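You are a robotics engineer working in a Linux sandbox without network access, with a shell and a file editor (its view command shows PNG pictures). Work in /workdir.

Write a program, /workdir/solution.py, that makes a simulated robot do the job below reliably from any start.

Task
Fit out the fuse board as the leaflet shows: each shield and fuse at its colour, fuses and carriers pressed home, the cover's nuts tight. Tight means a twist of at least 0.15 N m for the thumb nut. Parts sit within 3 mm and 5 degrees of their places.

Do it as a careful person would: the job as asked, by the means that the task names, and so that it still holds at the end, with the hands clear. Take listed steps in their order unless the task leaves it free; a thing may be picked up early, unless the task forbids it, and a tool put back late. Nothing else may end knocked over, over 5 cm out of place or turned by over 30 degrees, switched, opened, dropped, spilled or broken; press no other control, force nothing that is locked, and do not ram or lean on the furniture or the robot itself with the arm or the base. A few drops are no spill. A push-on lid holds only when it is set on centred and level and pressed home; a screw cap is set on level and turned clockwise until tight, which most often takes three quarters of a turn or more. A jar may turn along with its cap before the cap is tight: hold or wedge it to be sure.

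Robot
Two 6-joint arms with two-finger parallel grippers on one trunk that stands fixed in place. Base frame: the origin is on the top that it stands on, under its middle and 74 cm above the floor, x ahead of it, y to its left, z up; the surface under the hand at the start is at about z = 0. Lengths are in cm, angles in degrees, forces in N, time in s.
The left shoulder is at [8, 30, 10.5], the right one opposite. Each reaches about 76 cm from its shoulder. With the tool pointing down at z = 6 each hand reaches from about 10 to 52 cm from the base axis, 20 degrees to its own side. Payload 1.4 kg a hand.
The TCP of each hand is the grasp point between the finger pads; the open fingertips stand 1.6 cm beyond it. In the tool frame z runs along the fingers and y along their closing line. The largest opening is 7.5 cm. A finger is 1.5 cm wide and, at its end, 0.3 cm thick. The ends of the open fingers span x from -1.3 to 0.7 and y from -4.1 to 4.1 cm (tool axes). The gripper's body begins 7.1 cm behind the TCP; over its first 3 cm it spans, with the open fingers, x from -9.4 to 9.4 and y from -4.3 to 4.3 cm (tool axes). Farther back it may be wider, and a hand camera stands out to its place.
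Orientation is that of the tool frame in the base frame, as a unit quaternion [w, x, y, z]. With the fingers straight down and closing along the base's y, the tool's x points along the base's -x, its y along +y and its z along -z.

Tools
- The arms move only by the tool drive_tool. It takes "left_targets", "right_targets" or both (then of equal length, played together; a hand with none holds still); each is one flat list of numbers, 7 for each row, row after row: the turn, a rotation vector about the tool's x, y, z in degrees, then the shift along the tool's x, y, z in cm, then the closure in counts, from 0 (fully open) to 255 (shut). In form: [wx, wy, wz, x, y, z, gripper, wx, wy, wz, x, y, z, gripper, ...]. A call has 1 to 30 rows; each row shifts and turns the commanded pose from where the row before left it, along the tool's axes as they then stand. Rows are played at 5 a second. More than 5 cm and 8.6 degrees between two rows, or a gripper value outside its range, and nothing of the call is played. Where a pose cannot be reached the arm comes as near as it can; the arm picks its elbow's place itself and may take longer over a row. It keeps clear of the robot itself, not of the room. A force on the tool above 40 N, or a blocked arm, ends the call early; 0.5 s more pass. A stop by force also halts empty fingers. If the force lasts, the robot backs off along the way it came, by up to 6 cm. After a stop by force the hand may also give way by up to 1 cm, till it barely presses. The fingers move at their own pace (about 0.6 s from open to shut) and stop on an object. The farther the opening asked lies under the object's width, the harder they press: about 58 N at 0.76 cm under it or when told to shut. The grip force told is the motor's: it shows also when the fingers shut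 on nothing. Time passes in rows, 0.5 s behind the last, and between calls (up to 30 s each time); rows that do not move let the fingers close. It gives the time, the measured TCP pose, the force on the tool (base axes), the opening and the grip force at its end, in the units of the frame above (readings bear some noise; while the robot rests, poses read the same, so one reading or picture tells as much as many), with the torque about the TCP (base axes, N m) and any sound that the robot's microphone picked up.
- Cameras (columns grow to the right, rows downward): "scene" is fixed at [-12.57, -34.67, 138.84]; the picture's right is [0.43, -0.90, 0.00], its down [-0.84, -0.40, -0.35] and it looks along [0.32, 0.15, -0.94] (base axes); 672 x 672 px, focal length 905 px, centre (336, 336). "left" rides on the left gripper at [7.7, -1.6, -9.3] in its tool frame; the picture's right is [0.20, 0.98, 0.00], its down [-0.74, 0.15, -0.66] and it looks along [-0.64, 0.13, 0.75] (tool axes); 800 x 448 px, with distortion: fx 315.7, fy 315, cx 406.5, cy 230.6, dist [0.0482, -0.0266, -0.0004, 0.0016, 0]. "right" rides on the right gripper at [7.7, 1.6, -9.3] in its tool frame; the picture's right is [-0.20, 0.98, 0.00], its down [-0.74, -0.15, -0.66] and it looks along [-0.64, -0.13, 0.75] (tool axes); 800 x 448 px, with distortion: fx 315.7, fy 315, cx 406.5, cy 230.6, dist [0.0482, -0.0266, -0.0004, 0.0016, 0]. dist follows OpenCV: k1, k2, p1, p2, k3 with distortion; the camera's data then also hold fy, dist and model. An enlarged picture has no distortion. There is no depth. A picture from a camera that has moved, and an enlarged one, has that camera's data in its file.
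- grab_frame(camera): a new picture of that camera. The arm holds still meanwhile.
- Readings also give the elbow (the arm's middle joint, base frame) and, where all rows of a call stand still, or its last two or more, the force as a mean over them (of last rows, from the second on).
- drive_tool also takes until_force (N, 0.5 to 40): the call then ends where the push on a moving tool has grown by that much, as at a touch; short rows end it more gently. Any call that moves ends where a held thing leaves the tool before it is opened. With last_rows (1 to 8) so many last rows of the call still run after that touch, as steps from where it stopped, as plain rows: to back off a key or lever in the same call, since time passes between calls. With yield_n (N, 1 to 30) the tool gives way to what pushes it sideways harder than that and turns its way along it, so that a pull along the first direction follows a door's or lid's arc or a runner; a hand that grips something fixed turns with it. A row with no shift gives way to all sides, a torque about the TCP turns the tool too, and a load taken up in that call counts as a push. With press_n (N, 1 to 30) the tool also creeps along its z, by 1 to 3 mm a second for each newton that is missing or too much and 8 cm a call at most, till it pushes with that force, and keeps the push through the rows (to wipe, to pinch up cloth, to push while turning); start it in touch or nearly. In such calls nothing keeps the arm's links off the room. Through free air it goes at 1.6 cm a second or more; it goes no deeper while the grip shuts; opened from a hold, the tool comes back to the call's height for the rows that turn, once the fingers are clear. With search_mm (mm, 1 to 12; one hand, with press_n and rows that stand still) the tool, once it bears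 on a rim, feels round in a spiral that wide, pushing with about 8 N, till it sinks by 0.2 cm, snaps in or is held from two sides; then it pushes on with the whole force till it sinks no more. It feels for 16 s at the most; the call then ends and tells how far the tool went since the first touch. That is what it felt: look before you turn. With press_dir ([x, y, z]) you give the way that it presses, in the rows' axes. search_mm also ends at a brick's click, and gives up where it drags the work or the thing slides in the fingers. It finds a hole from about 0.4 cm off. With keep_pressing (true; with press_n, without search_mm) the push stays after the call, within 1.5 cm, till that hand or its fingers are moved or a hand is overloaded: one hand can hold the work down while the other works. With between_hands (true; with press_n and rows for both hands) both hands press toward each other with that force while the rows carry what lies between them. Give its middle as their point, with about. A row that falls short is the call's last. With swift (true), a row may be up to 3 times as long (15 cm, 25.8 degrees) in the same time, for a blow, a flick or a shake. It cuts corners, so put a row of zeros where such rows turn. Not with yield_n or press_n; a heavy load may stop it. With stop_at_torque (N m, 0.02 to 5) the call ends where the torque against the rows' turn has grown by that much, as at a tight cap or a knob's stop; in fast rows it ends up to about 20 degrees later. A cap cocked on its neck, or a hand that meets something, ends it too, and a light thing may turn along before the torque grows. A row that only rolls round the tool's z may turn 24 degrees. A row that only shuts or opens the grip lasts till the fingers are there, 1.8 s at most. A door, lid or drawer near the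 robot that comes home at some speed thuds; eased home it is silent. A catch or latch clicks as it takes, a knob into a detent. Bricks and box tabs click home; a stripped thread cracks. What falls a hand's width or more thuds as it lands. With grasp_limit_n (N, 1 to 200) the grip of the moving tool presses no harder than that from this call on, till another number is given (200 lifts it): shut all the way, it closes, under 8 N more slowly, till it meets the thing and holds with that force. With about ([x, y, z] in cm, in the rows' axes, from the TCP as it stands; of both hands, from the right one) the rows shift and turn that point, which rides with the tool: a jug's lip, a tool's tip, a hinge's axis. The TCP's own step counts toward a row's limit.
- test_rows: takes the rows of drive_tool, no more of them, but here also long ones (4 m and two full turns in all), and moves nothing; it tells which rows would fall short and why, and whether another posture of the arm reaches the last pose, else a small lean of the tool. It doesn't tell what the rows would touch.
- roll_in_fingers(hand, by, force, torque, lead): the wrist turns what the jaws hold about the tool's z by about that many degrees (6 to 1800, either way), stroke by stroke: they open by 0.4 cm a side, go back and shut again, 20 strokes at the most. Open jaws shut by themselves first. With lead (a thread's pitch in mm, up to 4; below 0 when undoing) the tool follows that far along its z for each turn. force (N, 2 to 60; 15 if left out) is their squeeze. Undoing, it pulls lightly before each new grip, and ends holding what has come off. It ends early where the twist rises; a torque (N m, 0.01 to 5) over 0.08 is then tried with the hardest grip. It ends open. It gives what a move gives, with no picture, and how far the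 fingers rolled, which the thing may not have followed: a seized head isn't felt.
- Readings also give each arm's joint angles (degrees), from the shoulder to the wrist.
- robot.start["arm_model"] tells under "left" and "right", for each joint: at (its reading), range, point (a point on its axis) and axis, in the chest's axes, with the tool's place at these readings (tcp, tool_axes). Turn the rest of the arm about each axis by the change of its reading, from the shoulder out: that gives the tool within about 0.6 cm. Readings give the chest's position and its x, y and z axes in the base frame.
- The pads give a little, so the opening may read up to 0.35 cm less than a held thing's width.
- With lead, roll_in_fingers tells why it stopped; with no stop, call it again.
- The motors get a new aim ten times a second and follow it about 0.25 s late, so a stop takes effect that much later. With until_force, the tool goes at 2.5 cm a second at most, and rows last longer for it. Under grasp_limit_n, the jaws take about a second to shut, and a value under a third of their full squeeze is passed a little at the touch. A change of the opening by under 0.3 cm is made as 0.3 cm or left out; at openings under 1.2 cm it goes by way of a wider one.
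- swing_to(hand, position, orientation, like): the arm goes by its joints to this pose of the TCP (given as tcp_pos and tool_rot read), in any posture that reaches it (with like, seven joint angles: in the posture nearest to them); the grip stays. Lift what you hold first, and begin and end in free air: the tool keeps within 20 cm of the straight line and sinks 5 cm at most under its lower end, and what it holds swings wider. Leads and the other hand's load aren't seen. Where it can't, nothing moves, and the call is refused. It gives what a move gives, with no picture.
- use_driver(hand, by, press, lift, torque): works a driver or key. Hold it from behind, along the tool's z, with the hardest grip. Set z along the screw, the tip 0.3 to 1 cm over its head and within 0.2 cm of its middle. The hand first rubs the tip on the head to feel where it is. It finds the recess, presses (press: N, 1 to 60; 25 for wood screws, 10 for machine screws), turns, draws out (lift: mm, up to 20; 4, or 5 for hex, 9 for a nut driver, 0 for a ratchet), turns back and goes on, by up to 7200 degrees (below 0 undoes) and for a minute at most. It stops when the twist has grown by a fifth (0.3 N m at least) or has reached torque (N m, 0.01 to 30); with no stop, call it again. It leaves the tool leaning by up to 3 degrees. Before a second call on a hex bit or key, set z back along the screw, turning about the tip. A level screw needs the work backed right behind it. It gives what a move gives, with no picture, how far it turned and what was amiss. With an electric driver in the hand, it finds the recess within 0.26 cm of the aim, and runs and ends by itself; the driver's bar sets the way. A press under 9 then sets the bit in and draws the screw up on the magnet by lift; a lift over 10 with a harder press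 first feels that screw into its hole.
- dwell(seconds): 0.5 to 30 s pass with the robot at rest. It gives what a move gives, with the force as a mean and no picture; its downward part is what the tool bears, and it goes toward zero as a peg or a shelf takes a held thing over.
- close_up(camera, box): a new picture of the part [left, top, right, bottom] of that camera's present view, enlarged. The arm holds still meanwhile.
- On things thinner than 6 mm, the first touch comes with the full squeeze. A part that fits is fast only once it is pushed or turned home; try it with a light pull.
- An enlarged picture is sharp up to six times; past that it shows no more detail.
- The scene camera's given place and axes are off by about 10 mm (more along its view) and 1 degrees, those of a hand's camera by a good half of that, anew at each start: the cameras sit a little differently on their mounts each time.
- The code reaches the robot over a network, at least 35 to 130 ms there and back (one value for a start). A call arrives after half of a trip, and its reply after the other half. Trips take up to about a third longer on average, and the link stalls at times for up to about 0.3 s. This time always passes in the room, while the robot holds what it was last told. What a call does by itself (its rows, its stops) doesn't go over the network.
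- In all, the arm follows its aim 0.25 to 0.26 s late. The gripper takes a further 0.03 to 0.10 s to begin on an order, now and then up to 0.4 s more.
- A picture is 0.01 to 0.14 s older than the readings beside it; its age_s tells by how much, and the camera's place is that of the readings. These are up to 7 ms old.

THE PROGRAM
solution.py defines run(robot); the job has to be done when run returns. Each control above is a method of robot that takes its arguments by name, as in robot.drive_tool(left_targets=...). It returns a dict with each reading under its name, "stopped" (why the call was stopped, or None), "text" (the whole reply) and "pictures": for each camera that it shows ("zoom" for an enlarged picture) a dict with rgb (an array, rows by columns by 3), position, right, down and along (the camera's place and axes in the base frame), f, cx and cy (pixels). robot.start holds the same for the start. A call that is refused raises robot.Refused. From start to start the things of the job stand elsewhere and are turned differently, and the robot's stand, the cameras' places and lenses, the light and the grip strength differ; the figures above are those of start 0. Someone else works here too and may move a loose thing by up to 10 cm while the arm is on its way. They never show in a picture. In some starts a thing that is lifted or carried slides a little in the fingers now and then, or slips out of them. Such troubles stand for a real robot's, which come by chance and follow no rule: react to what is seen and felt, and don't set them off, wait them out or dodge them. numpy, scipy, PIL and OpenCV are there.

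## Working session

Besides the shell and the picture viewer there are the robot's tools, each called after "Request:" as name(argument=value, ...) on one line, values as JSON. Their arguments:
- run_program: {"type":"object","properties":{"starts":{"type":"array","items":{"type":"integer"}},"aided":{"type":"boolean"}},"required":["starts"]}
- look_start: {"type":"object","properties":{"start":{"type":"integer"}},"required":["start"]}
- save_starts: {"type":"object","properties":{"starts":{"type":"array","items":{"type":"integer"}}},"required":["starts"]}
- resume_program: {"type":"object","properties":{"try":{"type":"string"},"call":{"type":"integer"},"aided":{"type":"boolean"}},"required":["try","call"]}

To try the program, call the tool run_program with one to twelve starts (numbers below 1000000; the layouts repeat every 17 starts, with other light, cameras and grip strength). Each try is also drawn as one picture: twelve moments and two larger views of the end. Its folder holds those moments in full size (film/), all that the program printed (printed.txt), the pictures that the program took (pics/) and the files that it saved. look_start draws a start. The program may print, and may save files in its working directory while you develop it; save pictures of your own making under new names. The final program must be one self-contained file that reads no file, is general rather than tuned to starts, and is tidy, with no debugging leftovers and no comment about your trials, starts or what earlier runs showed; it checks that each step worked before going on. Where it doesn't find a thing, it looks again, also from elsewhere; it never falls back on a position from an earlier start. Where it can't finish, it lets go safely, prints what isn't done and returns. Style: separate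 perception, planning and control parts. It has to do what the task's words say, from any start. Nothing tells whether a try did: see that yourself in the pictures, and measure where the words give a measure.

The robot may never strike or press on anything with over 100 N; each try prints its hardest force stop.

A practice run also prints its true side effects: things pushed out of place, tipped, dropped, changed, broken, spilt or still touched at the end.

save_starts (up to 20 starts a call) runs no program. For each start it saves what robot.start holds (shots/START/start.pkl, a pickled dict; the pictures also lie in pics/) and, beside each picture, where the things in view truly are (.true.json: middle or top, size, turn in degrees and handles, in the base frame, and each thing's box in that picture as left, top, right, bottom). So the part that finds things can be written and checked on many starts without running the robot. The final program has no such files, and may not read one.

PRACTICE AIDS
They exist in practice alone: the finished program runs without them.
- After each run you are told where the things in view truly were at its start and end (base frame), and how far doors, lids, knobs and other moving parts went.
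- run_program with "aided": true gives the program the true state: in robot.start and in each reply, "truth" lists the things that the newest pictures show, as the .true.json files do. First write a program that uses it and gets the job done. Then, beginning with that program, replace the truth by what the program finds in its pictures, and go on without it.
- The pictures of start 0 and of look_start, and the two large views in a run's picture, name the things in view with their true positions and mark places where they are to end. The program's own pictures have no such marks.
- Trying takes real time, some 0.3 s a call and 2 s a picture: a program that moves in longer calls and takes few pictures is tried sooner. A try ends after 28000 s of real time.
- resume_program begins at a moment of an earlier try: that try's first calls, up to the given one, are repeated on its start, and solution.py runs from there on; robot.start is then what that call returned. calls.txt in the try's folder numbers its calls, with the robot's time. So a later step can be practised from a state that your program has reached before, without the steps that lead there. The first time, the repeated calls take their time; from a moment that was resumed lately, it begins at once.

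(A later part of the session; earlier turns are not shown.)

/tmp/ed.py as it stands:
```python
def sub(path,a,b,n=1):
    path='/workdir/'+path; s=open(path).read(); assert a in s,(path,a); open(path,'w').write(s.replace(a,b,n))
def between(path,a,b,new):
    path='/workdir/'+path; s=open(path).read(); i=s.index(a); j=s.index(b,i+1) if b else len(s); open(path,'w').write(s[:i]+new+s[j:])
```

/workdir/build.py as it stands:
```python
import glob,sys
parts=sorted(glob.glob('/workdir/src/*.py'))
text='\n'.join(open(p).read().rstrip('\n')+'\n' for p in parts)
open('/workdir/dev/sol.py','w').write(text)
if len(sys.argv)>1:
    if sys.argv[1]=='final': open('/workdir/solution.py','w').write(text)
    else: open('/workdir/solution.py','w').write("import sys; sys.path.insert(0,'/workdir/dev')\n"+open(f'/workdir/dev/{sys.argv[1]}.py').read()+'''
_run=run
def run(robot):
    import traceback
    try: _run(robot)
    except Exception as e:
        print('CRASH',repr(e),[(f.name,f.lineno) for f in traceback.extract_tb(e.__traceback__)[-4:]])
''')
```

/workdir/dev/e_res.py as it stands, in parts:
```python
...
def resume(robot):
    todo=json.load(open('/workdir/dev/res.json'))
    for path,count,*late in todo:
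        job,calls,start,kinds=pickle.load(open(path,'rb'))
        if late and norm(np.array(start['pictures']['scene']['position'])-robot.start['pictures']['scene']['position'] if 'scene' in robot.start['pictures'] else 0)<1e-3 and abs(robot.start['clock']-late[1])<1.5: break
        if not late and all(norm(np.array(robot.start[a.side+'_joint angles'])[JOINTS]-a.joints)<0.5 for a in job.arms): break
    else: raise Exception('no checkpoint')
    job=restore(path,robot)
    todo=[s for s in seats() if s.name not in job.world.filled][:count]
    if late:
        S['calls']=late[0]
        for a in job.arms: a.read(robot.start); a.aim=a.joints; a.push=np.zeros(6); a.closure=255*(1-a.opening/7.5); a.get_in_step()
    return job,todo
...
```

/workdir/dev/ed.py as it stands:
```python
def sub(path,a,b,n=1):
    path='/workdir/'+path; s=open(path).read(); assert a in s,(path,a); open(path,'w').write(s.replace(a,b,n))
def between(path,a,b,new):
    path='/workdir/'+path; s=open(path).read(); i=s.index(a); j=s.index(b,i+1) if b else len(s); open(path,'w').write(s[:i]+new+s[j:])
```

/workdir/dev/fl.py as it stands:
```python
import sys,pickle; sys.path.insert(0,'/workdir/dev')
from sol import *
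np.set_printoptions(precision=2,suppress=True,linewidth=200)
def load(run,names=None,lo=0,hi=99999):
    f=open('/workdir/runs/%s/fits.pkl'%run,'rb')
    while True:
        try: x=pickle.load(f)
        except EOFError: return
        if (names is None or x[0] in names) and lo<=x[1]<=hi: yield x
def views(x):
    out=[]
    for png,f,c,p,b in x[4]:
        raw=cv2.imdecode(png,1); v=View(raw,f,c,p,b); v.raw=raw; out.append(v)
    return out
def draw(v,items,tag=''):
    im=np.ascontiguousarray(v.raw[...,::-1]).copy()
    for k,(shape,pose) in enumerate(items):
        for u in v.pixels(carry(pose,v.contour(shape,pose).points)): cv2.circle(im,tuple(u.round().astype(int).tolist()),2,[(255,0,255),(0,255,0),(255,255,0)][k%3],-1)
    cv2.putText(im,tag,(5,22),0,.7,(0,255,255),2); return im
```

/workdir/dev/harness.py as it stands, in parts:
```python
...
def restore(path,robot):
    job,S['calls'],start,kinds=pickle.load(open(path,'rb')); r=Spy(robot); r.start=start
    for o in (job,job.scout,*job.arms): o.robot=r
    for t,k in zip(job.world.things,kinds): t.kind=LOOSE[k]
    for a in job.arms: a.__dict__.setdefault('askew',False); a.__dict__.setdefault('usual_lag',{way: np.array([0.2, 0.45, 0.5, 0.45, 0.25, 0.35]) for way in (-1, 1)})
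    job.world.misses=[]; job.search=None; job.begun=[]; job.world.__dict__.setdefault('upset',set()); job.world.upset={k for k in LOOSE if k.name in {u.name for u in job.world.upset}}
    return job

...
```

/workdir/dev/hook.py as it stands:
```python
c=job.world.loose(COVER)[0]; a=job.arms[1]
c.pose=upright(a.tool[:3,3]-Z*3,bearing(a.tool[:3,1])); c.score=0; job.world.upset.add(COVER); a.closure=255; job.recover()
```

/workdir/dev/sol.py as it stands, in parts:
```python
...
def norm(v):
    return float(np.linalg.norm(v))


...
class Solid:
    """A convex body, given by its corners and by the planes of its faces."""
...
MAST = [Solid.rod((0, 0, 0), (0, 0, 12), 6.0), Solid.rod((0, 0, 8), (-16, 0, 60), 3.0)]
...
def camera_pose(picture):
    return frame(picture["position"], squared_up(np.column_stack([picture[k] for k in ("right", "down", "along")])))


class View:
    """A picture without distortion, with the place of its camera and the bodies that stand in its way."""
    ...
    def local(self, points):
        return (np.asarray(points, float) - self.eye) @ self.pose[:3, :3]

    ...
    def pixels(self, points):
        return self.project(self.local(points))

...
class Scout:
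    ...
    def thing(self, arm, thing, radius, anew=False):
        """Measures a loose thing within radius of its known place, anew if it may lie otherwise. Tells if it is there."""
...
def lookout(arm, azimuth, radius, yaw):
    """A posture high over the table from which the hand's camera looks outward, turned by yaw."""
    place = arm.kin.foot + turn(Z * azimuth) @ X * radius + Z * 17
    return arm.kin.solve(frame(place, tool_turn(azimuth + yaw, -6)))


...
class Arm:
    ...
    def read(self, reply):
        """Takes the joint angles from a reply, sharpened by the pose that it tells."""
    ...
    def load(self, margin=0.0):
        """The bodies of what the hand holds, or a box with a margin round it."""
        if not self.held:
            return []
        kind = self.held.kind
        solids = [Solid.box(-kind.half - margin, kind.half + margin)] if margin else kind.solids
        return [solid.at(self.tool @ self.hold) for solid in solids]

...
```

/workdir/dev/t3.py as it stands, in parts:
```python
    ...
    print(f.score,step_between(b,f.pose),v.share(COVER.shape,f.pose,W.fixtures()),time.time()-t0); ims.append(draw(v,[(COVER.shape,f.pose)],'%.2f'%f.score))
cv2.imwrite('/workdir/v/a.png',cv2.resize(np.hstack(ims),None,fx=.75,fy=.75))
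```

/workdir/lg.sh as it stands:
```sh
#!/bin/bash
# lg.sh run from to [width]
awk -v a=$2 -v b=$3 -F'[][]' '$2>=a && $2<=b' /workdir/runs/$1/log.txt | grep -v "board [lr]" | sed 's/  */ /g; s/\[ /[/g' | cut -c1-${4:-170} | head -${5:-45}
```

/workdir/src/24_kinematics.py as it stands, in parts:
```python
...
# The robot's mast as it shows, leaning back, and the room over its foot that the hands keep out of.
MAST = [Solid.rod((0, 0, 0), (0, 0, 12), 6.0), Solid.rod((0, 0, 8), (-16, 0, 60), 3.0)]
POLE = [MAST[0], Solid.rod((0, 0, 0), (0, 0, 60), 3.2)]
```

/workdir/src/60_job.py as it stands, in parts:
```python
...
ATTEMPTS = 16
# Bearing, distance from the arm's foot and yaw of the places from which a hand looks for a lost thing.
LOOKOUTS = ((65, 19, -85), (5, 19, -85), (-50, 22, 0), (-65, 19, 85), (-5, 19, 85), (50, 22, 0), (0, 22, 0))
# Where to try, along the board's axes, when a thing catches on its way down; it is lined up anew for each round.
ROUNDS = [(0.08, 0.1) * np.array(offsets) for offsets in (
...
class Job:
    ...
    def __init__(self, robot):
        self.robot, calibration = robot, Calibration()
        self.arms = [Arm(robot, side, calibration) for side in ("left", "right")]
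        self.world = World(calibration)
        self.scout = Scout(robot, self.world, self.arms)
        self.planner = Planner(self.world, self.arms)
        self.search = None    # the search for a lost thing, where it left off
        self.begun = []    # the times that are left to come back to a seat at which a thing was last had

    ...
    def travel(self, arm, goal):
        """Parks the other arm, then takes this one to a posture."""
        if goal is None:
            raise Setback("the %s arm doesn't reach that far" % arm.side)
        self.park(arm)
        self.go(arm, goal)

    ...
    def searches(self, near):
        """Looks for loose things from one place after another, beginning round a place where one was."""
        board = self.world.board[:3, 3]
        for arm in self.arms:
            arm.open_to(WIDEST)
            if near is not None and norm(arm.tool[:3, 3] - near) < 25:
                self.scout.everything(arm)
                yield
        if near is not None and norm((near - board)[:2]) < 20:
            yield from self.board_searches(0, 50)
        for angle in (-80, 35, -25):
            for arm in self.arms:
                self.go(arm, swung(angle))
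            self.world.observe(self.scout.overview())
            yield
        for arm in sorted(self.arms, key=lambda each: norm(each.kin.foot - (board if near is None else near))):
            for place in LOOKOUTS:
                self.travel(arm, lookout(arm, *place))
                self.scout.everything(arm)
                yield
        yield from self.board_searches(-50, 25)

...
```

```bash
cd /workdir && python3 - <<'E'
import sys; sys.path.insert(0,'/workdir/dev')
from ed import *
between('src/60_job.py','# Bearing, distance from the arm','# Where to try, along','''# Inward bearing, distance from the arm's foot and yaw of the places from which a hand looks for a lost thing.
LOOKOUTS = ((0, 19, -30), (-20, 19, -30), (-50, 29, 0), (-50, 29, 30), (-62, 29, 30), (30, 19, 30), (30, 24, -55),
            (40, 24, 55), (5, 19, -85), (-5, 19, 85), (65, 24, -55))
''')
sub('src/60_job.py','''        for arm in sorted(self.arms, key=lambda each: norm(each.kin.foot - (board if near is None else near))):
            for place in LOOKOUTS:
                self.travel(arm, lookout(arm, *place))
''','''        aside = next(self.asides)
        for arm in sorted(self.arms, key=lambda each: norm(each.kin.foot - (board if near is None else near))):
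            inward = -np.sign(arm.kin.foot[1])
            for azimuth, radius, yaw in LOOKOUTS:
                self.travel(arm, lookout(arm, inward * (azimuth + aside), radius, inward * yaw))
''')
sub('src/60_job.py','''        self.begun = []    #''','''        self.asides = itertools.cycle((0, -14, 7, -7))    # each search looks from other places than the last
        self.begun = []    #''')
sub('dev/harness.py',"job.begun=[];","job.begun=[]; job.asides=itertools.cycle((0,-14,7,-7));")
E
sed -n 22,32p src/60_job.py; ls runs/073_start146/pics | wc -l;  ls shots | tr '\n' ' '; python3 - <<'E'
import json,glob
for f in sorted(glob.glob('/workdir/shots/*/pics/000_scene.json'))[:40]:
    j=json.load(open(f)); print(f.split('/')[3],j['position'],end='; ')
E
```

```text
class Job:
    """Goes through the leaflet's steps, checks each one, and tries again where one goes wrong."""

    def __init__(self, robot):
        self.robot, calibration = robot, Calibration()
        self.arms = [Arm(robot, side, calibration) for side in ("left", "right")]
        self.world = World(calibration)
        self.scout = Scout(robot, self.world, self.arms)
        self.planner = Planner(self.world, self.arms)
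2172
0 1 10 11 12 13 14 15 16 2 3 4 5 6 7 8 9 0 [-12.57, -34.67, 138.84]; 1 [-73.67, 50.15, 89.32]; 10 [-10.0, -141.4, 86.51]; 11 [-17.24, 59.99, 147.86]; 12 [8.65, -13.69, 113.29]; 13 [-5.74, -3.54, 151.19]; 14 [-7.84, 41.34, 142.97]; 15 [2.41, 24.39, 123.14]; 16 [-8.23, 49.86, 94.26]; 2 [-1.37, 4.41, 110.34]; 3 [-20.32, -20.98, 149.95]; 4 [-1.07, 13.86, 107.41]; 5 [-15.02, -12.65, 114.28]; 6 [4.75, 5.89, 107.83]; 7 [-19.94, -42.08, 147.0]; 8 [-8.1, -40.75, 142.47]; 9 [-26.78, 82.5, 40.79]; 
```

```bash
cd /workdir && cat > dev/t44.py <<'E'
from fl import *
import glob,json
fs=sorted(glob.glob('/workdir/runs/07[03]*/pics/000_scene.png'))+sorted(glob.glob('/workdir/shots/*/pics/000_scene.png'))
out=[]
HEAD=eval(sys.argv[1])
for f in fs:
    j=json.load(open(f[:-4]+'.json')); im=cv2.imread(f); v=View(im,j['f'],(j['cx'],j['cy']),camera_pose(j))
    u=v.pixels(np.array([[-12,0,80.]]))[0]
    if (u>30).all() and (u<640).all() and v.local([[-12,0,80]])[0,2]>15:
        for b in MAST+HEAD:
            h=cv2.convexHull(v.pixels(b.corners).astype(np.int32)); cv2.polylines(im,[h],True,(0,255,255),1)
        cv2.putText(im,str(np.round(j['position']).tolist()),(5,22),0,.7,(0,255,255),2); out.append(cv2.resize(im,(500,500)))
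print(len(out)); out=out[:6]+[out[0]*0]*(6-len(out))
cv2.imwrite('/workdir/v/a.png',np.vstack([np.hstack(out[:3]),np.hstack(out[3:])]))
E
cd dev; python3 t44.py "[Solid.rod((-16,0,60),(-16,0,80),2.2),Solid.box((-18,-6,78),(-8,6,86))]"
```

```text
6
```

View /workdir/v/a.png

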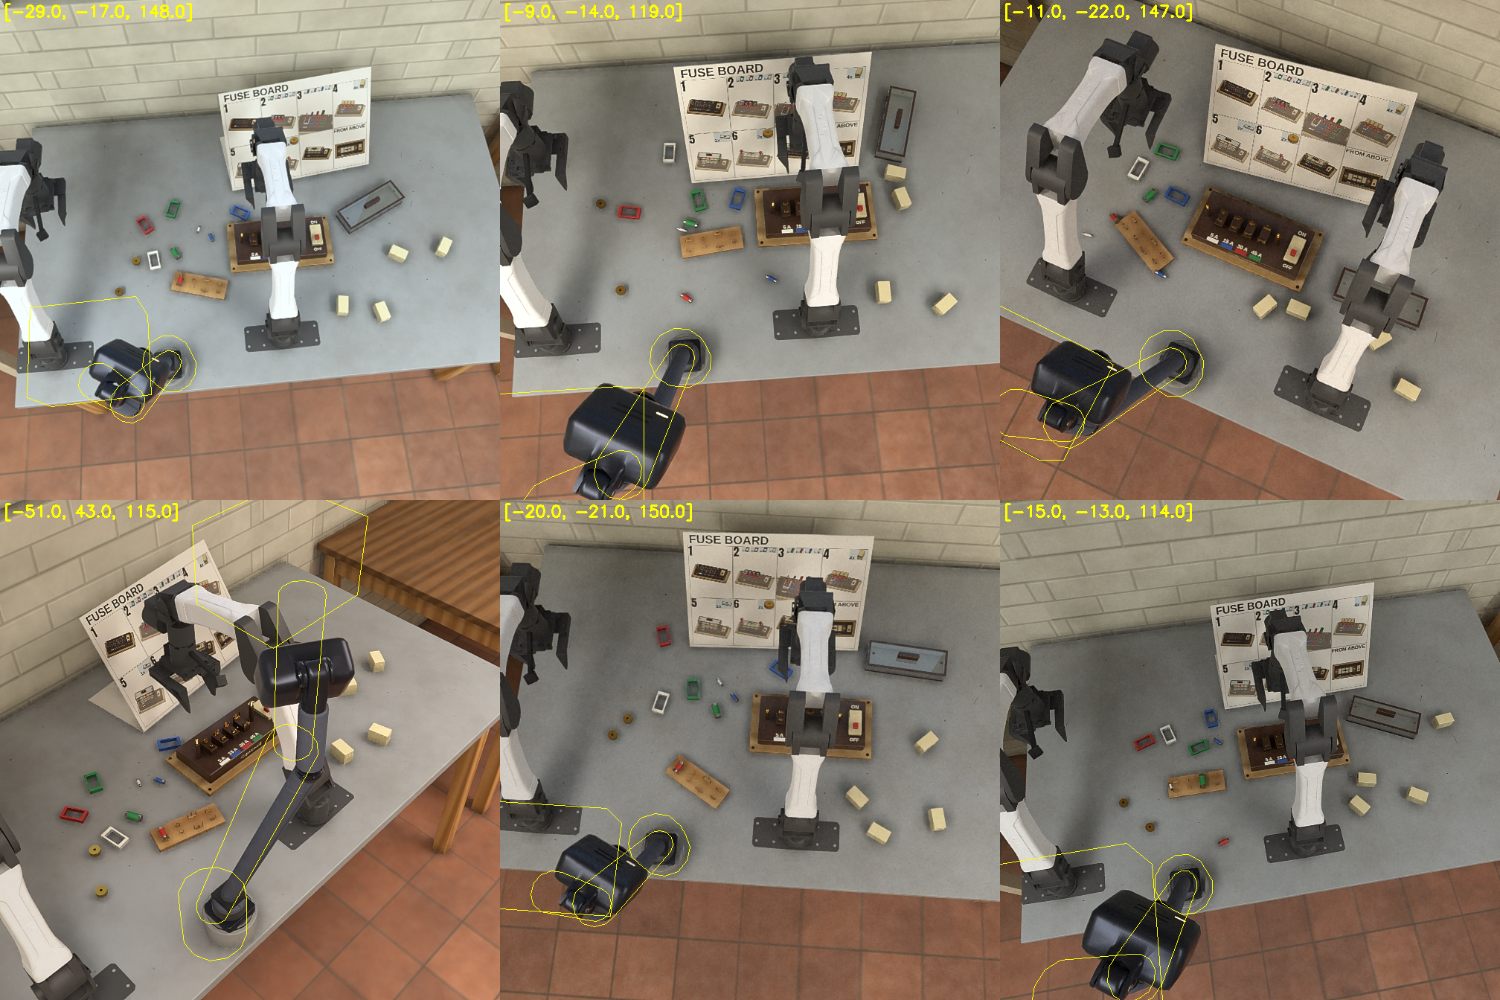

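```bash
cd /workdir && cat >> dev/t44.py <<'E'
V=[]
for f in fs:
    j=json.load(open(f[:-4]+'.json')); v=View(np.zeros((672,672,3),np.uint8),j['f'],(j['cx'],j['cy']),camera_pose(j)); u=v.pixels(np.array([[-12,0,80.]]))[0]
    if (u>30).all() and (u<640).all() and v.local([[-12,0,80]])[0,2]>15: V.append(v)
from scipy.optimize import least_squares
U=np.array([(127,362),(125,428),(83,372),(305,175),(98,368),(140,425)])*672/500
r=least_squares(lambda p:np.concatenate([v.pixels(p[None])[0]-u for v,u in zip(V,U)]),[-12,0,60.]); print(r.x,r.fun)
r=least_squares(lambda p:V[3].pixels(np.array([[p[0],0,p[1]]]))[0]-np.array((312,275))*672/500,[-12,50.]); print(r.x)
E
cd dev; python3 t44.py "[]"
```

```text
6
[-11.61  -2.08  67.34] [  9.34   1.23   0.42   5.52   3.54  26.79 -35.14  -6.81   6.73  -3.2   -5.03   2.26]
[-19.05  57.56]
```

```bash
cd /workdir/dev && python3 t44.py "[Solid.rod((-17,0,54),(-17,0,68),2.2),Solid.box((-17,-6.5,65),(-8.5,6.5,71))]" >/dev/null
```

```text
(no output)
```

View /workdir/v/a.png

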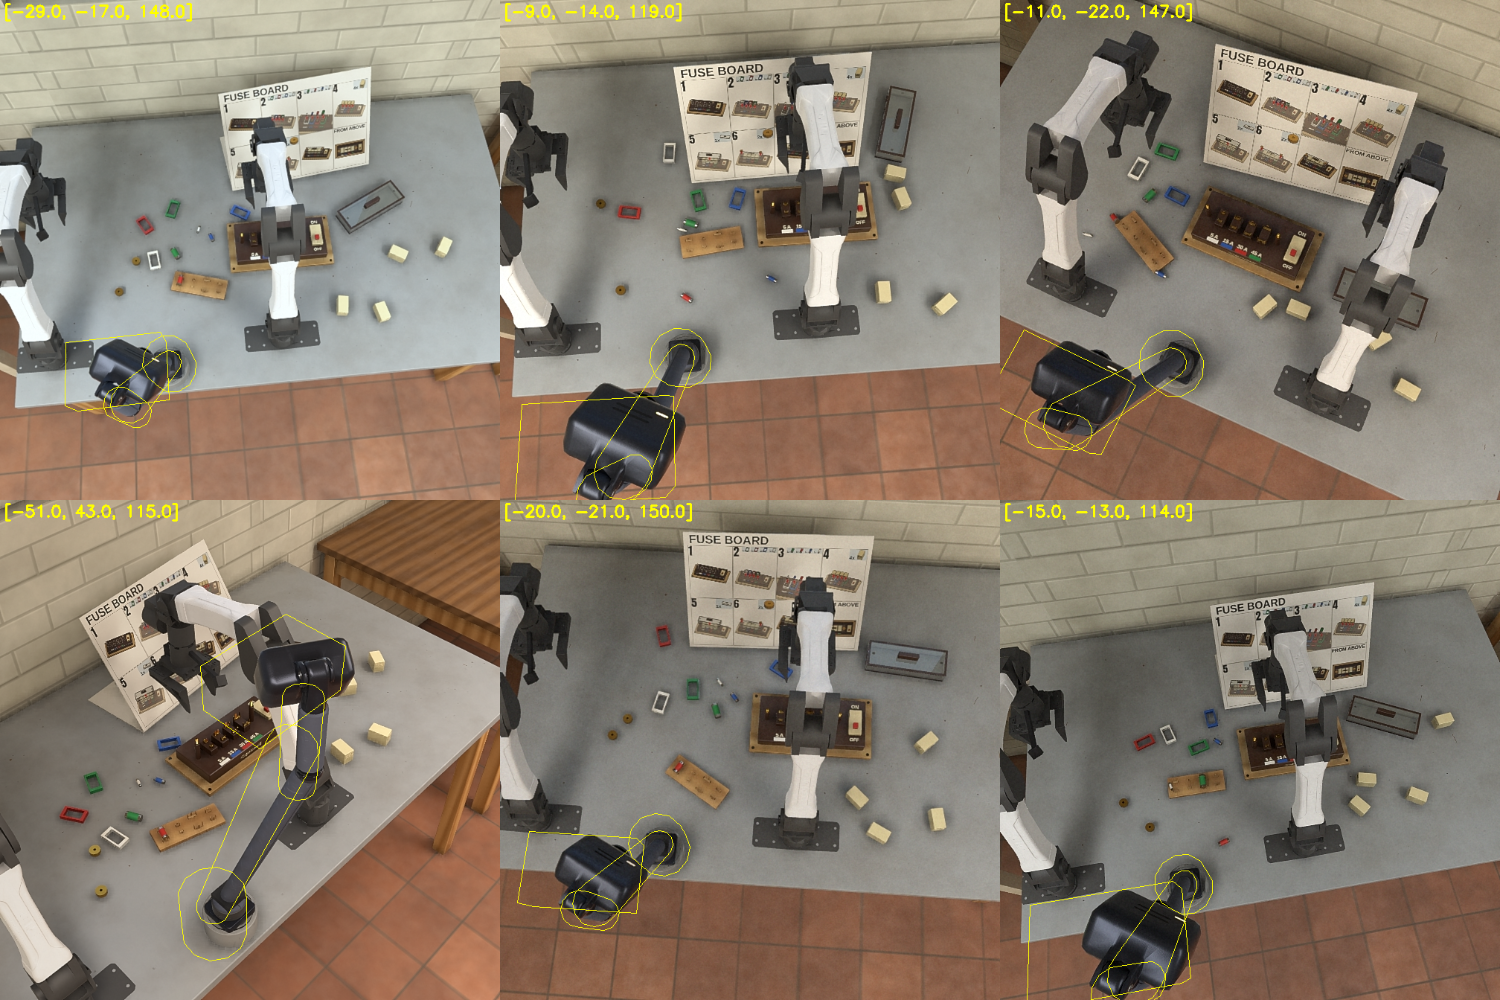

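```bash
cd /workdir && python3 - <<'E'
import sys; sys.path.insert(0,'/workdir/dev')
from ed import *
sub('src/24_kinematics.py','''MAST = [Solid.rod((0, 0, 0), (0, 0, 12), 6.0), Solid.rod((0, 0, 8), (-16, 0, 60), 3.0)]''','''MAST = [Solid.rod((0, 0, 0), (0, 0, 12), 6.0), Solid.rod((0, 0, 8), (-17, 0, 58), 3.0),
        Solid.rod((-18, 0, 56), (-18, 0, 68), 1.9), Solid.rod((-15, 0, 66), (-15, 0, 70), 5.0)]''')
E
./lg.sh 073_start155 1238 1300 200 50; python3 - <<'E'
import glob,re
for f in sorted(glob.glob('/workdir/runs/073*/printed.txt')): print(f,len(open(f).read()))
E
grep -n "nut" runs/073_start155/log.txt | head -3 | cut -c1-700
```

```text
[1238] tighten -0.01 -> ['|', -0.06, 0.05, 0.2, 0.24, 0.3, 0.3, 0.37] True
[1243] seated l 0.78 [31.67 8.6 9.66] slope 1.5 yaw 10.6 
[1243] >> seated nut [0.02 0. -0.24 -0.75 1.57 0.01] [([32.5, 8.3, 9.8], -78.0, 0, [9.1, 10.5])]
[1243] checkpoint leftnut
[1243] == right nut t 0
[1243] !! Trying again: no hand can take the nut
[1246] observe 0.1s 
[1247] observe 0.0s 
[1248] observe 0.5s nut [9.9, 40.2, 0.7] 0.78
[1249] observe 1.5s 
[1253] choose nut [10.25 39.5 0.7 ] left cost 3.7 open 3.7 skew 0 lean 25 relay
[1257] observe 0.4s 
[1258] thing l 0.96 [10.04 39.42 0.47] slope 2.4 yaw 0.6 nut -> [10.03 39.44 0.7 ] 0 -0 0.96
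[1261] thing l 0.93 [10.17 39.45 0.78] slope 1.3 yaw -1.1 nut -> [10.16 39.44 0.7 ] 0 -0 0.93
[1267] shut z 2.14 F [-0.83 -0.11 -0.03] w 2.19
[1269] held l 0.89 [10.28 39.44 2.81] slope 0.6 yaw 0.2 grip [0.43 -0.05 1.4 -0.03 25.15 0.14] w 2.19
[1270] !! Trying again: no clear way for the left arm
[1271] held l 0.89 [10.28 39.44 2.82] slope 0.6 yaw 0.2 grip [0.43 -0.05 1.4 -0.03 25.15 0.14] w 2.19
[1280] observe 0.0s 
[1281] held l 0.89 [17.08 -1.53 7.36] slope 0.3 yaw -140.2 grip [0.43 -0.05 1.4 -0.03 25.15 0.14] w 2.19
[1287] lower 0.80 z 2.10 F [-1.1 -2. 3.8] w 2.19
[1298] choose nut [17.99 -3.88 0.7 ] right cost 0.6 open 3.7 skew 0 lean 0 direct
/workdir/runs/073_start142/printed.txt 52
/workdir/runs/073_start143/printed.txt 52
/workdir/runs/073_start144/printed.txt 52
/workdir/runs/073_start145/printed.txt 52
/workdir/runs/073_start146/printed.txt 52
/workdir/runs/073_start147/printed.txt 52
/workdir/runs/073_start148/printed.txt 52
/workdir/runs/073_start155/printed.txt 52
7:[56]    observe 16.3s rest [21.6, 22.4, 1.2] 0.97; cover [36.2, -30.0, 2.6] 0.92; carrier [24.5, -32.8, 1.6] 0.97; carrier [15.9, -23.5, 1.6] 0.97; carrier [29.7, -35.9, 1.6] 0.97; carrier [11.1, -7.1, 1.6] 0.95; white shield [51.1, 22.6, 0.5] 0.96; blue shield [40.1, 23.9, 0.5] 0.97; red shield [25.9, 34.4, 0.5] 0.97; green shield [31.4, 23.9, 0.5] 0.97; nut [27.4, 45.2, 0.7] 0.95; white fuse [32.5, 32.8, 0.3] 0.92; blue fuse [25.9, 18.3, 0.5] 0.91; red fuse [16.6, 26.3, 0.6] 0.88; green fuse [10.6, 20.9, 0.8] 0.95
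9:[56]    known [('rest', [21.6, 22.4, 1.2], np.float64(0.89)), ('cover', [36.2, -30.0, 2.6], np.float64(0.92)), ('carrier', [24.5, -32.8, 1.6], np.float64(0.97)), ('carrier', [15.9, -23.5, 1.6], np.float64(0.97)), ('carrier', [29.7, -35.9, 1.6], np.float64(0.97)), ('carrier', [11.1, -7.1, 1.6], np.float64(0.95)), ('white shield', [51.1, 22.6, 0.5], np.float64(0.96)), ('blue shield', [40.1, 23.9, 0.5], np.float64(0.97)), ('red shield', [25.9, 34.4, 0.5], np.float64(0.97)), ('green shield', [31.4, 23.9, 0.5], np.float64(0.97)), ('nut', [27.4, 45.2, 0.7], np.float64(0.95)), ('white fuse', [32.5, 32.8, 0.3], np.float64(0.92)), ('blue fuse', [25.9, 18.3, 0.5], np.float64(0.92)), ('red fuse', [16
63:[212]    observe 1.4s green shield [39.3, 18.9, 0.5] 0.96; nut [26.5, 12.2, 0.7] 0.42
```

```bash
cd /workdir && rm -f dev/hook.py; cat dev/e_res.py dev/e_full.py; python3 build.py; cat lint.py | head -30; python3 lint.py; awk 'length>120 {print FILENAME": "FNR": "$0}' src/*.py | cut -c5-
```

```text
from e_full import *
import e_full
import json
def resume(robot):
    todo=json.load(open('/workdir/dev/res.json'))
    for path,count,*late in todo:
        job,calls,start,kinds=pickle.load(open(path,'rb'))
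        if late and norm(np.array(start['pictures']['scene']['position'])-robot.start['pictures']['scene']['position'] if 'scene' in robot.start['pictures'] else 0)<1e-3 and abs(robot.start['clock']-late[1])<1.5: break
        if not late and all(norm(np.array(robot.start[a.side+'_joint angles'])[JOINTS]-a.joints)<0.5 for a in job.arms): break
    else: raise Exception('no checkpoint')
    job=restore(path,robot)
    todo=[s for s in seats() if s.name not in job.world.filled][:count]
    if late:
        S['calls']=late[0]
        for a in job.arms: a.read(robot.start); a.aim=a.joints; a.push=np.zeros(6); a.closure=255*(1-a.opening/7.5); a.get_in_step()
    return job,todo
def run(robot):
    if robot.start['clock']<1: return e_full.run(robot)
    job,todo=resume(robot)
    if os.path.exists('/workdir/dev/hook.py'): exec(open('/workdir/dev/hook.py').read())
    try:
        for seat in todo: job.fill(seat)
    except Setback as e: log('!! Stopped',e)
    job.stand_clear()
    L=open('log.txt').read().split('\n'); import builtins
    builtins.print([l[:90] for l in L if '!!' in l][-8:])
from harness import *
_fill=Job.fill
def fill(self,seat):
    log('==',seat.name,'t %.0f'%S['last'].get('clock',0)); _fill(self,seat); checkpoint(self,seat.name.replace(' ',''))
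Job.fill=fill
_survey=Job.survey
def survey(self):
    _survey(self); log('   known',[(t.kind.name,t.place.round(1).tolist(),round(t.score,2)) for t in self.world.things]); checkpoint(self,'survey')
Job.survey=survey
def run(robot):
    t0=time.time(); sol.run(Spy(robot)); log('real %.0f'%(time.time()-t0))
    L=open('log.txt').read().split('\n'); import builtins
    builtins.print(len([l for l in L if 'Trying again' in l]),'setbacks;',[l for l in L if '!!' in l][-1])
import ast,builtins,sys
src=open('/workdir/dev/sol.py').read(); t=ast.parse(src)
top=set(dir(builtins))
def names(n):
    out=set()
    for x in ast.walk(n):
        if isinstance(x,ast.Name) and isinstance(x.ctx,ast.Store): out.add(x.id)
        elif isinstance(x,ast.arg): out.add(x.arg)
        elif isinstance(x,(ast.FunctionDef,ast.ClassDef)): out.add(x.name)
        elif isinstance(x,ast.ExceptHandler) and x.name: out.add(x.name)
        elif isinstance(x,ast.alias): out.add((x.asname or x.name).split('.')[0])
    return out
defs=set()
for n in t.body:
    if isinstance(n,(ast.FunctionDef,ast.ClassDef)): defs.add(n.name)
    else: defs|=names(n)
top|=defs
fns=[f for n in t.body for f in ([n] if isinstance(n,ast.FunctionDef) else [m for m in n.body if isinstance(m,ast.FunctionDef)] if isinstance(n,ast.ClassDef) else [])]
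for f in fns:
    loc=names(f); loads={x.id for x in ast.walk(f) if isinstance(x,ast.Name) and isinstance(x.ctx,ast.Load)}
    for u in loads-loc-top: print('undefined',u,'in',f.name)
    if len(sys.argv)>1:
        for u in {x.id for x in ast.walk(f) if isinstance(x,ast.Name) and isinstance(x.ctx,ast.Store)}|{a.arg for a in f.args.args}:
            if u not in loads and u not in('_','self','cls'): print('unused local',u,'in',f.name)
attrs={x.attr for x in ast.walk(t) if isinstance(x,ast.Attribute) and isinstance(x.ctx,ast.Load)}; loads={x.id for x in ast.walk(t) if isinstance(x,ast.Name) and isinstance(x.ctx,ast.Load)}
if len(sys.argv)>1:
    print('unused:',[n for n in defs|{f.name for f in fns}|{x.attr for x in ast.walk(t) if isinstance(x,ast.Attribute)} if n not in attrs|loads and not n.startswith('__')])
    print('long lines:',[i+1 for i,l in enumerate(src.split('\n')) if len(l)>120])
22_things.py: 166:         self.flat = 10 if self.depth_doubt else math.degrees(0.38 / self.half.max())    # the slope that passes for level
24_kinematics.py: 80:         return [Solid.rod(start - unit(end - start) * 3, end + unit(end - start) * 4, size) for start, end, size in ends]
34_detect.py: 72:         within = (corners[:, :2] > (self.xs[0], self.ys[0])).all() and (corners[:, :2] < (self.xs[-1], self.ys[-1])).all()
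34_detect.py: 115:     return [frame(spot, turn(Z * yaw) @ turn(X * tilt)) for tilt, step in ((28, 24), (55, 30), (88, 360)) for yaw in range(0, 360, step)]
34_detect.py: 119:     """How much the brightness steps at the rim of a carrier's top or underside, whichever shows; None if neither does."""
34_detect.py: 121:     rim = np.vstack([grid((-1.2, 1.2), np.linspace(-1.5, 1.5, 7), [0]), grid(np.linspace(-0.6, 0.6, 4), (-2.12, 2.12), [0])])
34_detect.py: 136:     return found if kind.family != "fuse" or fuse_like(view, kind, found, blocks) else found._replace(score=0.55 * found.score)
34_detect.py: 207:     poses = [upright((*lost[:2, 3], height), bearing(lost[:3, 0]) + yaw) @ frame(rotation=turn(Y * dip) @ turn(X * tilt))
34_detect.py: 236:         poses = [stepped(guess, (0, 0, z * doubt, 0, 0, yaw * doubt)) for z in (-1, -0.5, 0, 0.5, 1) for yaw in (-1.5, 0, 1.5)]
34_detect.py: 237:         found = max(found, locate(views, BOARD.shape, poses, 2 * doubt, spread, blocks, 5, 0.25), key=lambda each: each.score)
34_detect.py: 239:               ((0.7, 0, 0, 0, 0, 0), (1.5, 0, 0, 0, 0, 0), (0, 0.6, 0, 0, 0, 0), (0, 0, 1.2, 0, 0, 0), (0, 0, 0, 0, 3, 0), (0, 0, 0, 0, 0, 3))]
36_world.py: 141:         """A fit that is moved along its line of sight to where something bears it, if its height may be that far off."""
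36_world.py: 169:                 self.merge(kind, [self.grounded(kind, found, view, 0.4 + 0.035 * view.eye[2]) for found in fits], plan, blocks)
38_scout.py: 28:                               for body in [arm.kin.plate(), arm.kin.column()] + arm.kin.links(arm.posture) + arm.blocks()]
38_scout.py: 72:         """Measures a loose thing within radius of its known place, anew if it may lie otherwise. Tells if it is there."""
38_scout.py: 98:             found = fit([view], kind.shape, upright(found.pose[:3, 3], bearing(found.pose[:3, 1]) - 90), LEVEL, 0.1, blocks)
38_scout.py: 101:         thing.take(self.world.grounded(kind, found, view, kind.depth_doubt + 0.3 * fuse + 0.8 * toppled(kind, found.pose)))
38_scout.py: 148:         found = max((fit([view], kind.shape, pose, spread, reach) for pose in (guess, tool @ arm.hold)[:1 if ends else 2]
38_scout.py: 150:         for angles, margin in (([0], 0.08), ((-16, -8, 8, 16), 0.1), ((-45, -35, -25, 25, 35, 45), 0.2))[:1 if ends else 3]:
38_scout.py: 155:                 found = other if other.score * ramp(shown, 0, 0.75 * usual + 1) > max(found.score, 0.5) + margin else found
38_scout.py: 187:         found = max((fit([view], kind.shape, pose, spread, 0.15, blocks) for pose in poses), key=lambda each: each.score)
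40_planning.py: 43:     return ([Seat(SHIELDS[k].name, SHIELDS[k], frame((slot_x(k), 0, BOARD_TOP + SHIELD_HALF[2])), 3.8) for k, _ in slots]
40_planning.py: 48:             + [Seat(side + " nut", NUT, frame((x, 0, NUT_LEVEL)), 1.9) for side, x in (("left", -STUD_X), ("right", STUD_X))])
40_planning.py: 85:             found += [Grip(pose, width, skew, 0.08 * abs(roll) + 0.07 * abs(skew) + 0.5 * (not suits)) for skew in skews]
40_planning.py: 191:                     size, pose = (but.kind.half[:2], but.pose) if inside else ((0.68, 1.4), frame(place, thing.pose[:3, :3]))
40_planning.py: 282:                     bisect.insort(waiting, Move(arm, grip, opening, home, least + cost + onward), key=lambda move: move.cost)
40_planning.py: 353:                         onward = next(self.moves(laid, seat if laid.ready else None, min(DIRECT_LIMIT, least - cost)), None)
40_planning.py: 386:         for lean, back in ((0, 0), (0, 0.4), (1, 0), (1, 0.4), (2, 0), (2, 0.4), (1, 0.9), (2, 0.9), (3, 0.9), (2, 1.5)):
40_planning.py: 413:         bodies += [body for other in self.arms if other is not arm for body in other.kin.links(other.posture) + other.blocks()]
50_control.py: 254:         picture = self.robot.close_up(camera=self.side, box=np.r_[centre - half, centre + half].tolist())["pictures"]["zoom"]
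60_job.py: 175:             if thing.toppled and not lap and self.planner.permitted(arm, over):    # from there it shows which way it lies
60_job.py: 187:             elif thing.ready != ready or lean_cost(pose) == NEVER or lap < 2 and not self.planner.still_good(thing, move):
```

```bash
cd /workdir && sed -n '/^def facing_side/,/^def spot_kind/p;/^def spot_upset/,/^def identify/p;/^def find_board/,$p' src/34_detect.py; cat src/00_head.py; python3 lint.py v
```

```text
def facing_side(view, kind, found):
    """The point on a fuse's waist that faces the camera, in the fuse's frame."""
    return unit(carry(inverse(found.pose), view.eye) * (1, 0, 1)) * kind.half[0]


def body_colours(view, kind, found):
    points = facing_side(view, kind, found) + np.outer(np.linspace(-1, 1, 9), Y * (kind.half[1] - 0.62))
    return view.colours(carry(found.pose, points))


def fuse_like(view, kind, found, blocks):
    """Whether a fuse's fit shows an even body between two metal caps."""
    light = body_colours(view, kind, found).mean(1)
    likely = kind.colour != "white" or np.median(np.abs(light - np.median(light))) < 0.1
    arc = np.array([turn(Y * angle) @ facing_side(view, kind, found) for angle in (-45, -22, 0, 22, 45)])
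    for way in (-Y, Y):
        cap, body = (carry(found.pose, arc + way * (kind.half[1] - back)) for back in (0.25, 0.75))
        shown = view.shows(cap, blocks)
        if shown.any() and np.linalg.norm(view.colours(cap) - view.colours(body), axis=1)[shown].mean() < 0.17:
            likely = False
    return likely


def stands_out(view, kind, found):
    """Whether a fuse's fit has the fuse's colour against the board, which fills most of the view."""
    step = np.median(body_colours(view, kind, found), axis=0) - np.median(view.log[::8, ::8], axis=(0, 1))
    return step @ unit(np.array(TINTS[kind.colour])) > (0.55 if kind.colour == "white" else 0.12)


def best_of(fits):
    return max(fits, key=lambda found: found.score, default=Fit(np.eye(4), None, 0.0))


def spot_kind(view, kind, poses, radius, blocks, tries, grain):
def spot_upset(view, kind, falls, spot, level, blocks):
    """The best fit of a thing that lies near a spot, turned by one of falls. A nut's hub that shows makes it surer."""
    search, fits = SEARCHES[kind.family], []
    for fall, half in itertools.product(falls, (0, 180)):
        place = view.ground(view.pixels(spot), level + kind.rise(turn(fall)))
        poses = [frame(place, turn(Z * yaw) @ turn(fall)) for yaw in range(half, half + 180, 12)]
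        found = locate([view], kind.toppled_shape, poses, search.radius, ANY_TURN, blocks, 3, search.grain)
        hub = kind is NUT and unit(view.eye - place) @ found.pose[:3, 2] < -0.2
        fits.append(found._replace(score=found.score * (1.1 if hub else 0.95)))
    return vetted(view, kind, best_of(fits), blocks)


def identify(view, kind, spot, level, blocks, upset=False):
def find_board(views, guess, doubt, blocks):
    """The board's fit in views from a hand, where the guess is about doubt cm off."""
    spread = spread_of(0.8, 0.8, 0.8, 2.5, 2.5, 2.5) * doubt ** 2
    found = fit(views, BOARD.shape, guess, spread, 0.3, blocks)
    if found.score < 0.55 or doubt > 1:
        poses = [stepped(guess, (0, 0, z * doubt, 0, 0, yaw * doubt)) for z in (-1, -0.5, 0, 0.5, 1) for yaw in (-1.5, 0, 1.5)]
        found = max(found, locate(views, BOARD.shape, poses, 2 * doubt, spread, blocks, 5, 0.25), key=lambda each: each.score)
    nudges = [sign * np.array(nudge) for sign in (-1, 1) for nudge in
              ((0.7, 0, 0, 0, 0, 0), (1.5, 0, 0, 0, 0, 0), (0, 0.6, 0, 0, 0, 0), (0, 0, 1.2, 0, 0, 0), (0, 0, 0, 0, 3, 0), (0, 0, 0, 0, 0, 3))]
    return climb(views, BOARD.shape, found, nudges, spread, blocks, 0.82)


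def sight_board(views):
    return best_of(found for view in views for found in detect(Plan(view, 3.5), BOARD, []))


def sight_leaflet(views, board):
    """The leaflet stands somewhere behind the board and faces the robot."""
    poses = [upright((58, board[1, 3] + aside, 0), yaw) for yaw in range(-120, -59, 4) for aside in (-20, 0, 20)]
    spread, blocks = spread_of(2, 2, 0.3, 1, 1, 4), BOARD.shape.bodies(board)
    return best_of(locate([view], LEAFLET.shape, poses, 13, spread, blocks, 4, 0.6) for view in views)

"""Fits out the fuse board: shields, fuses, carriers, cover and thumb nuts, in the leaflet's order.

The file has five parts: geometry, models, perception, planning and control, followed by the job
that ties them together. Lengths are in cm, angles in degrees, forces in N and torques in N m.
"""
import bisect
import contextlib
import copy
import itertools
import math
from collections import namedtuple
from functools import lru_cache

import cv2
import numpy as np
from scipy.spatial import ConvexHull
from scipy.spatial.transform import Rotation


class Setback(Exception):
    """A step didn't work out."""

unused: ['start_fuse', 'start_carrier', 'start_cover', 'run', 'start_nut', 'board_known', 'start_shield']
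long lines: [433, 589, 946, 989, 993, 995, 1010, 1081, 1110, 1111, 1113, 1267, 1295, 1349, 1393, 1419, 1422, 1469, 1471, 1476, 1508, 1556, 1561, 1598, 1704, 1795, 1866, 1899, 1926, 2207, 2396, 2408]
```

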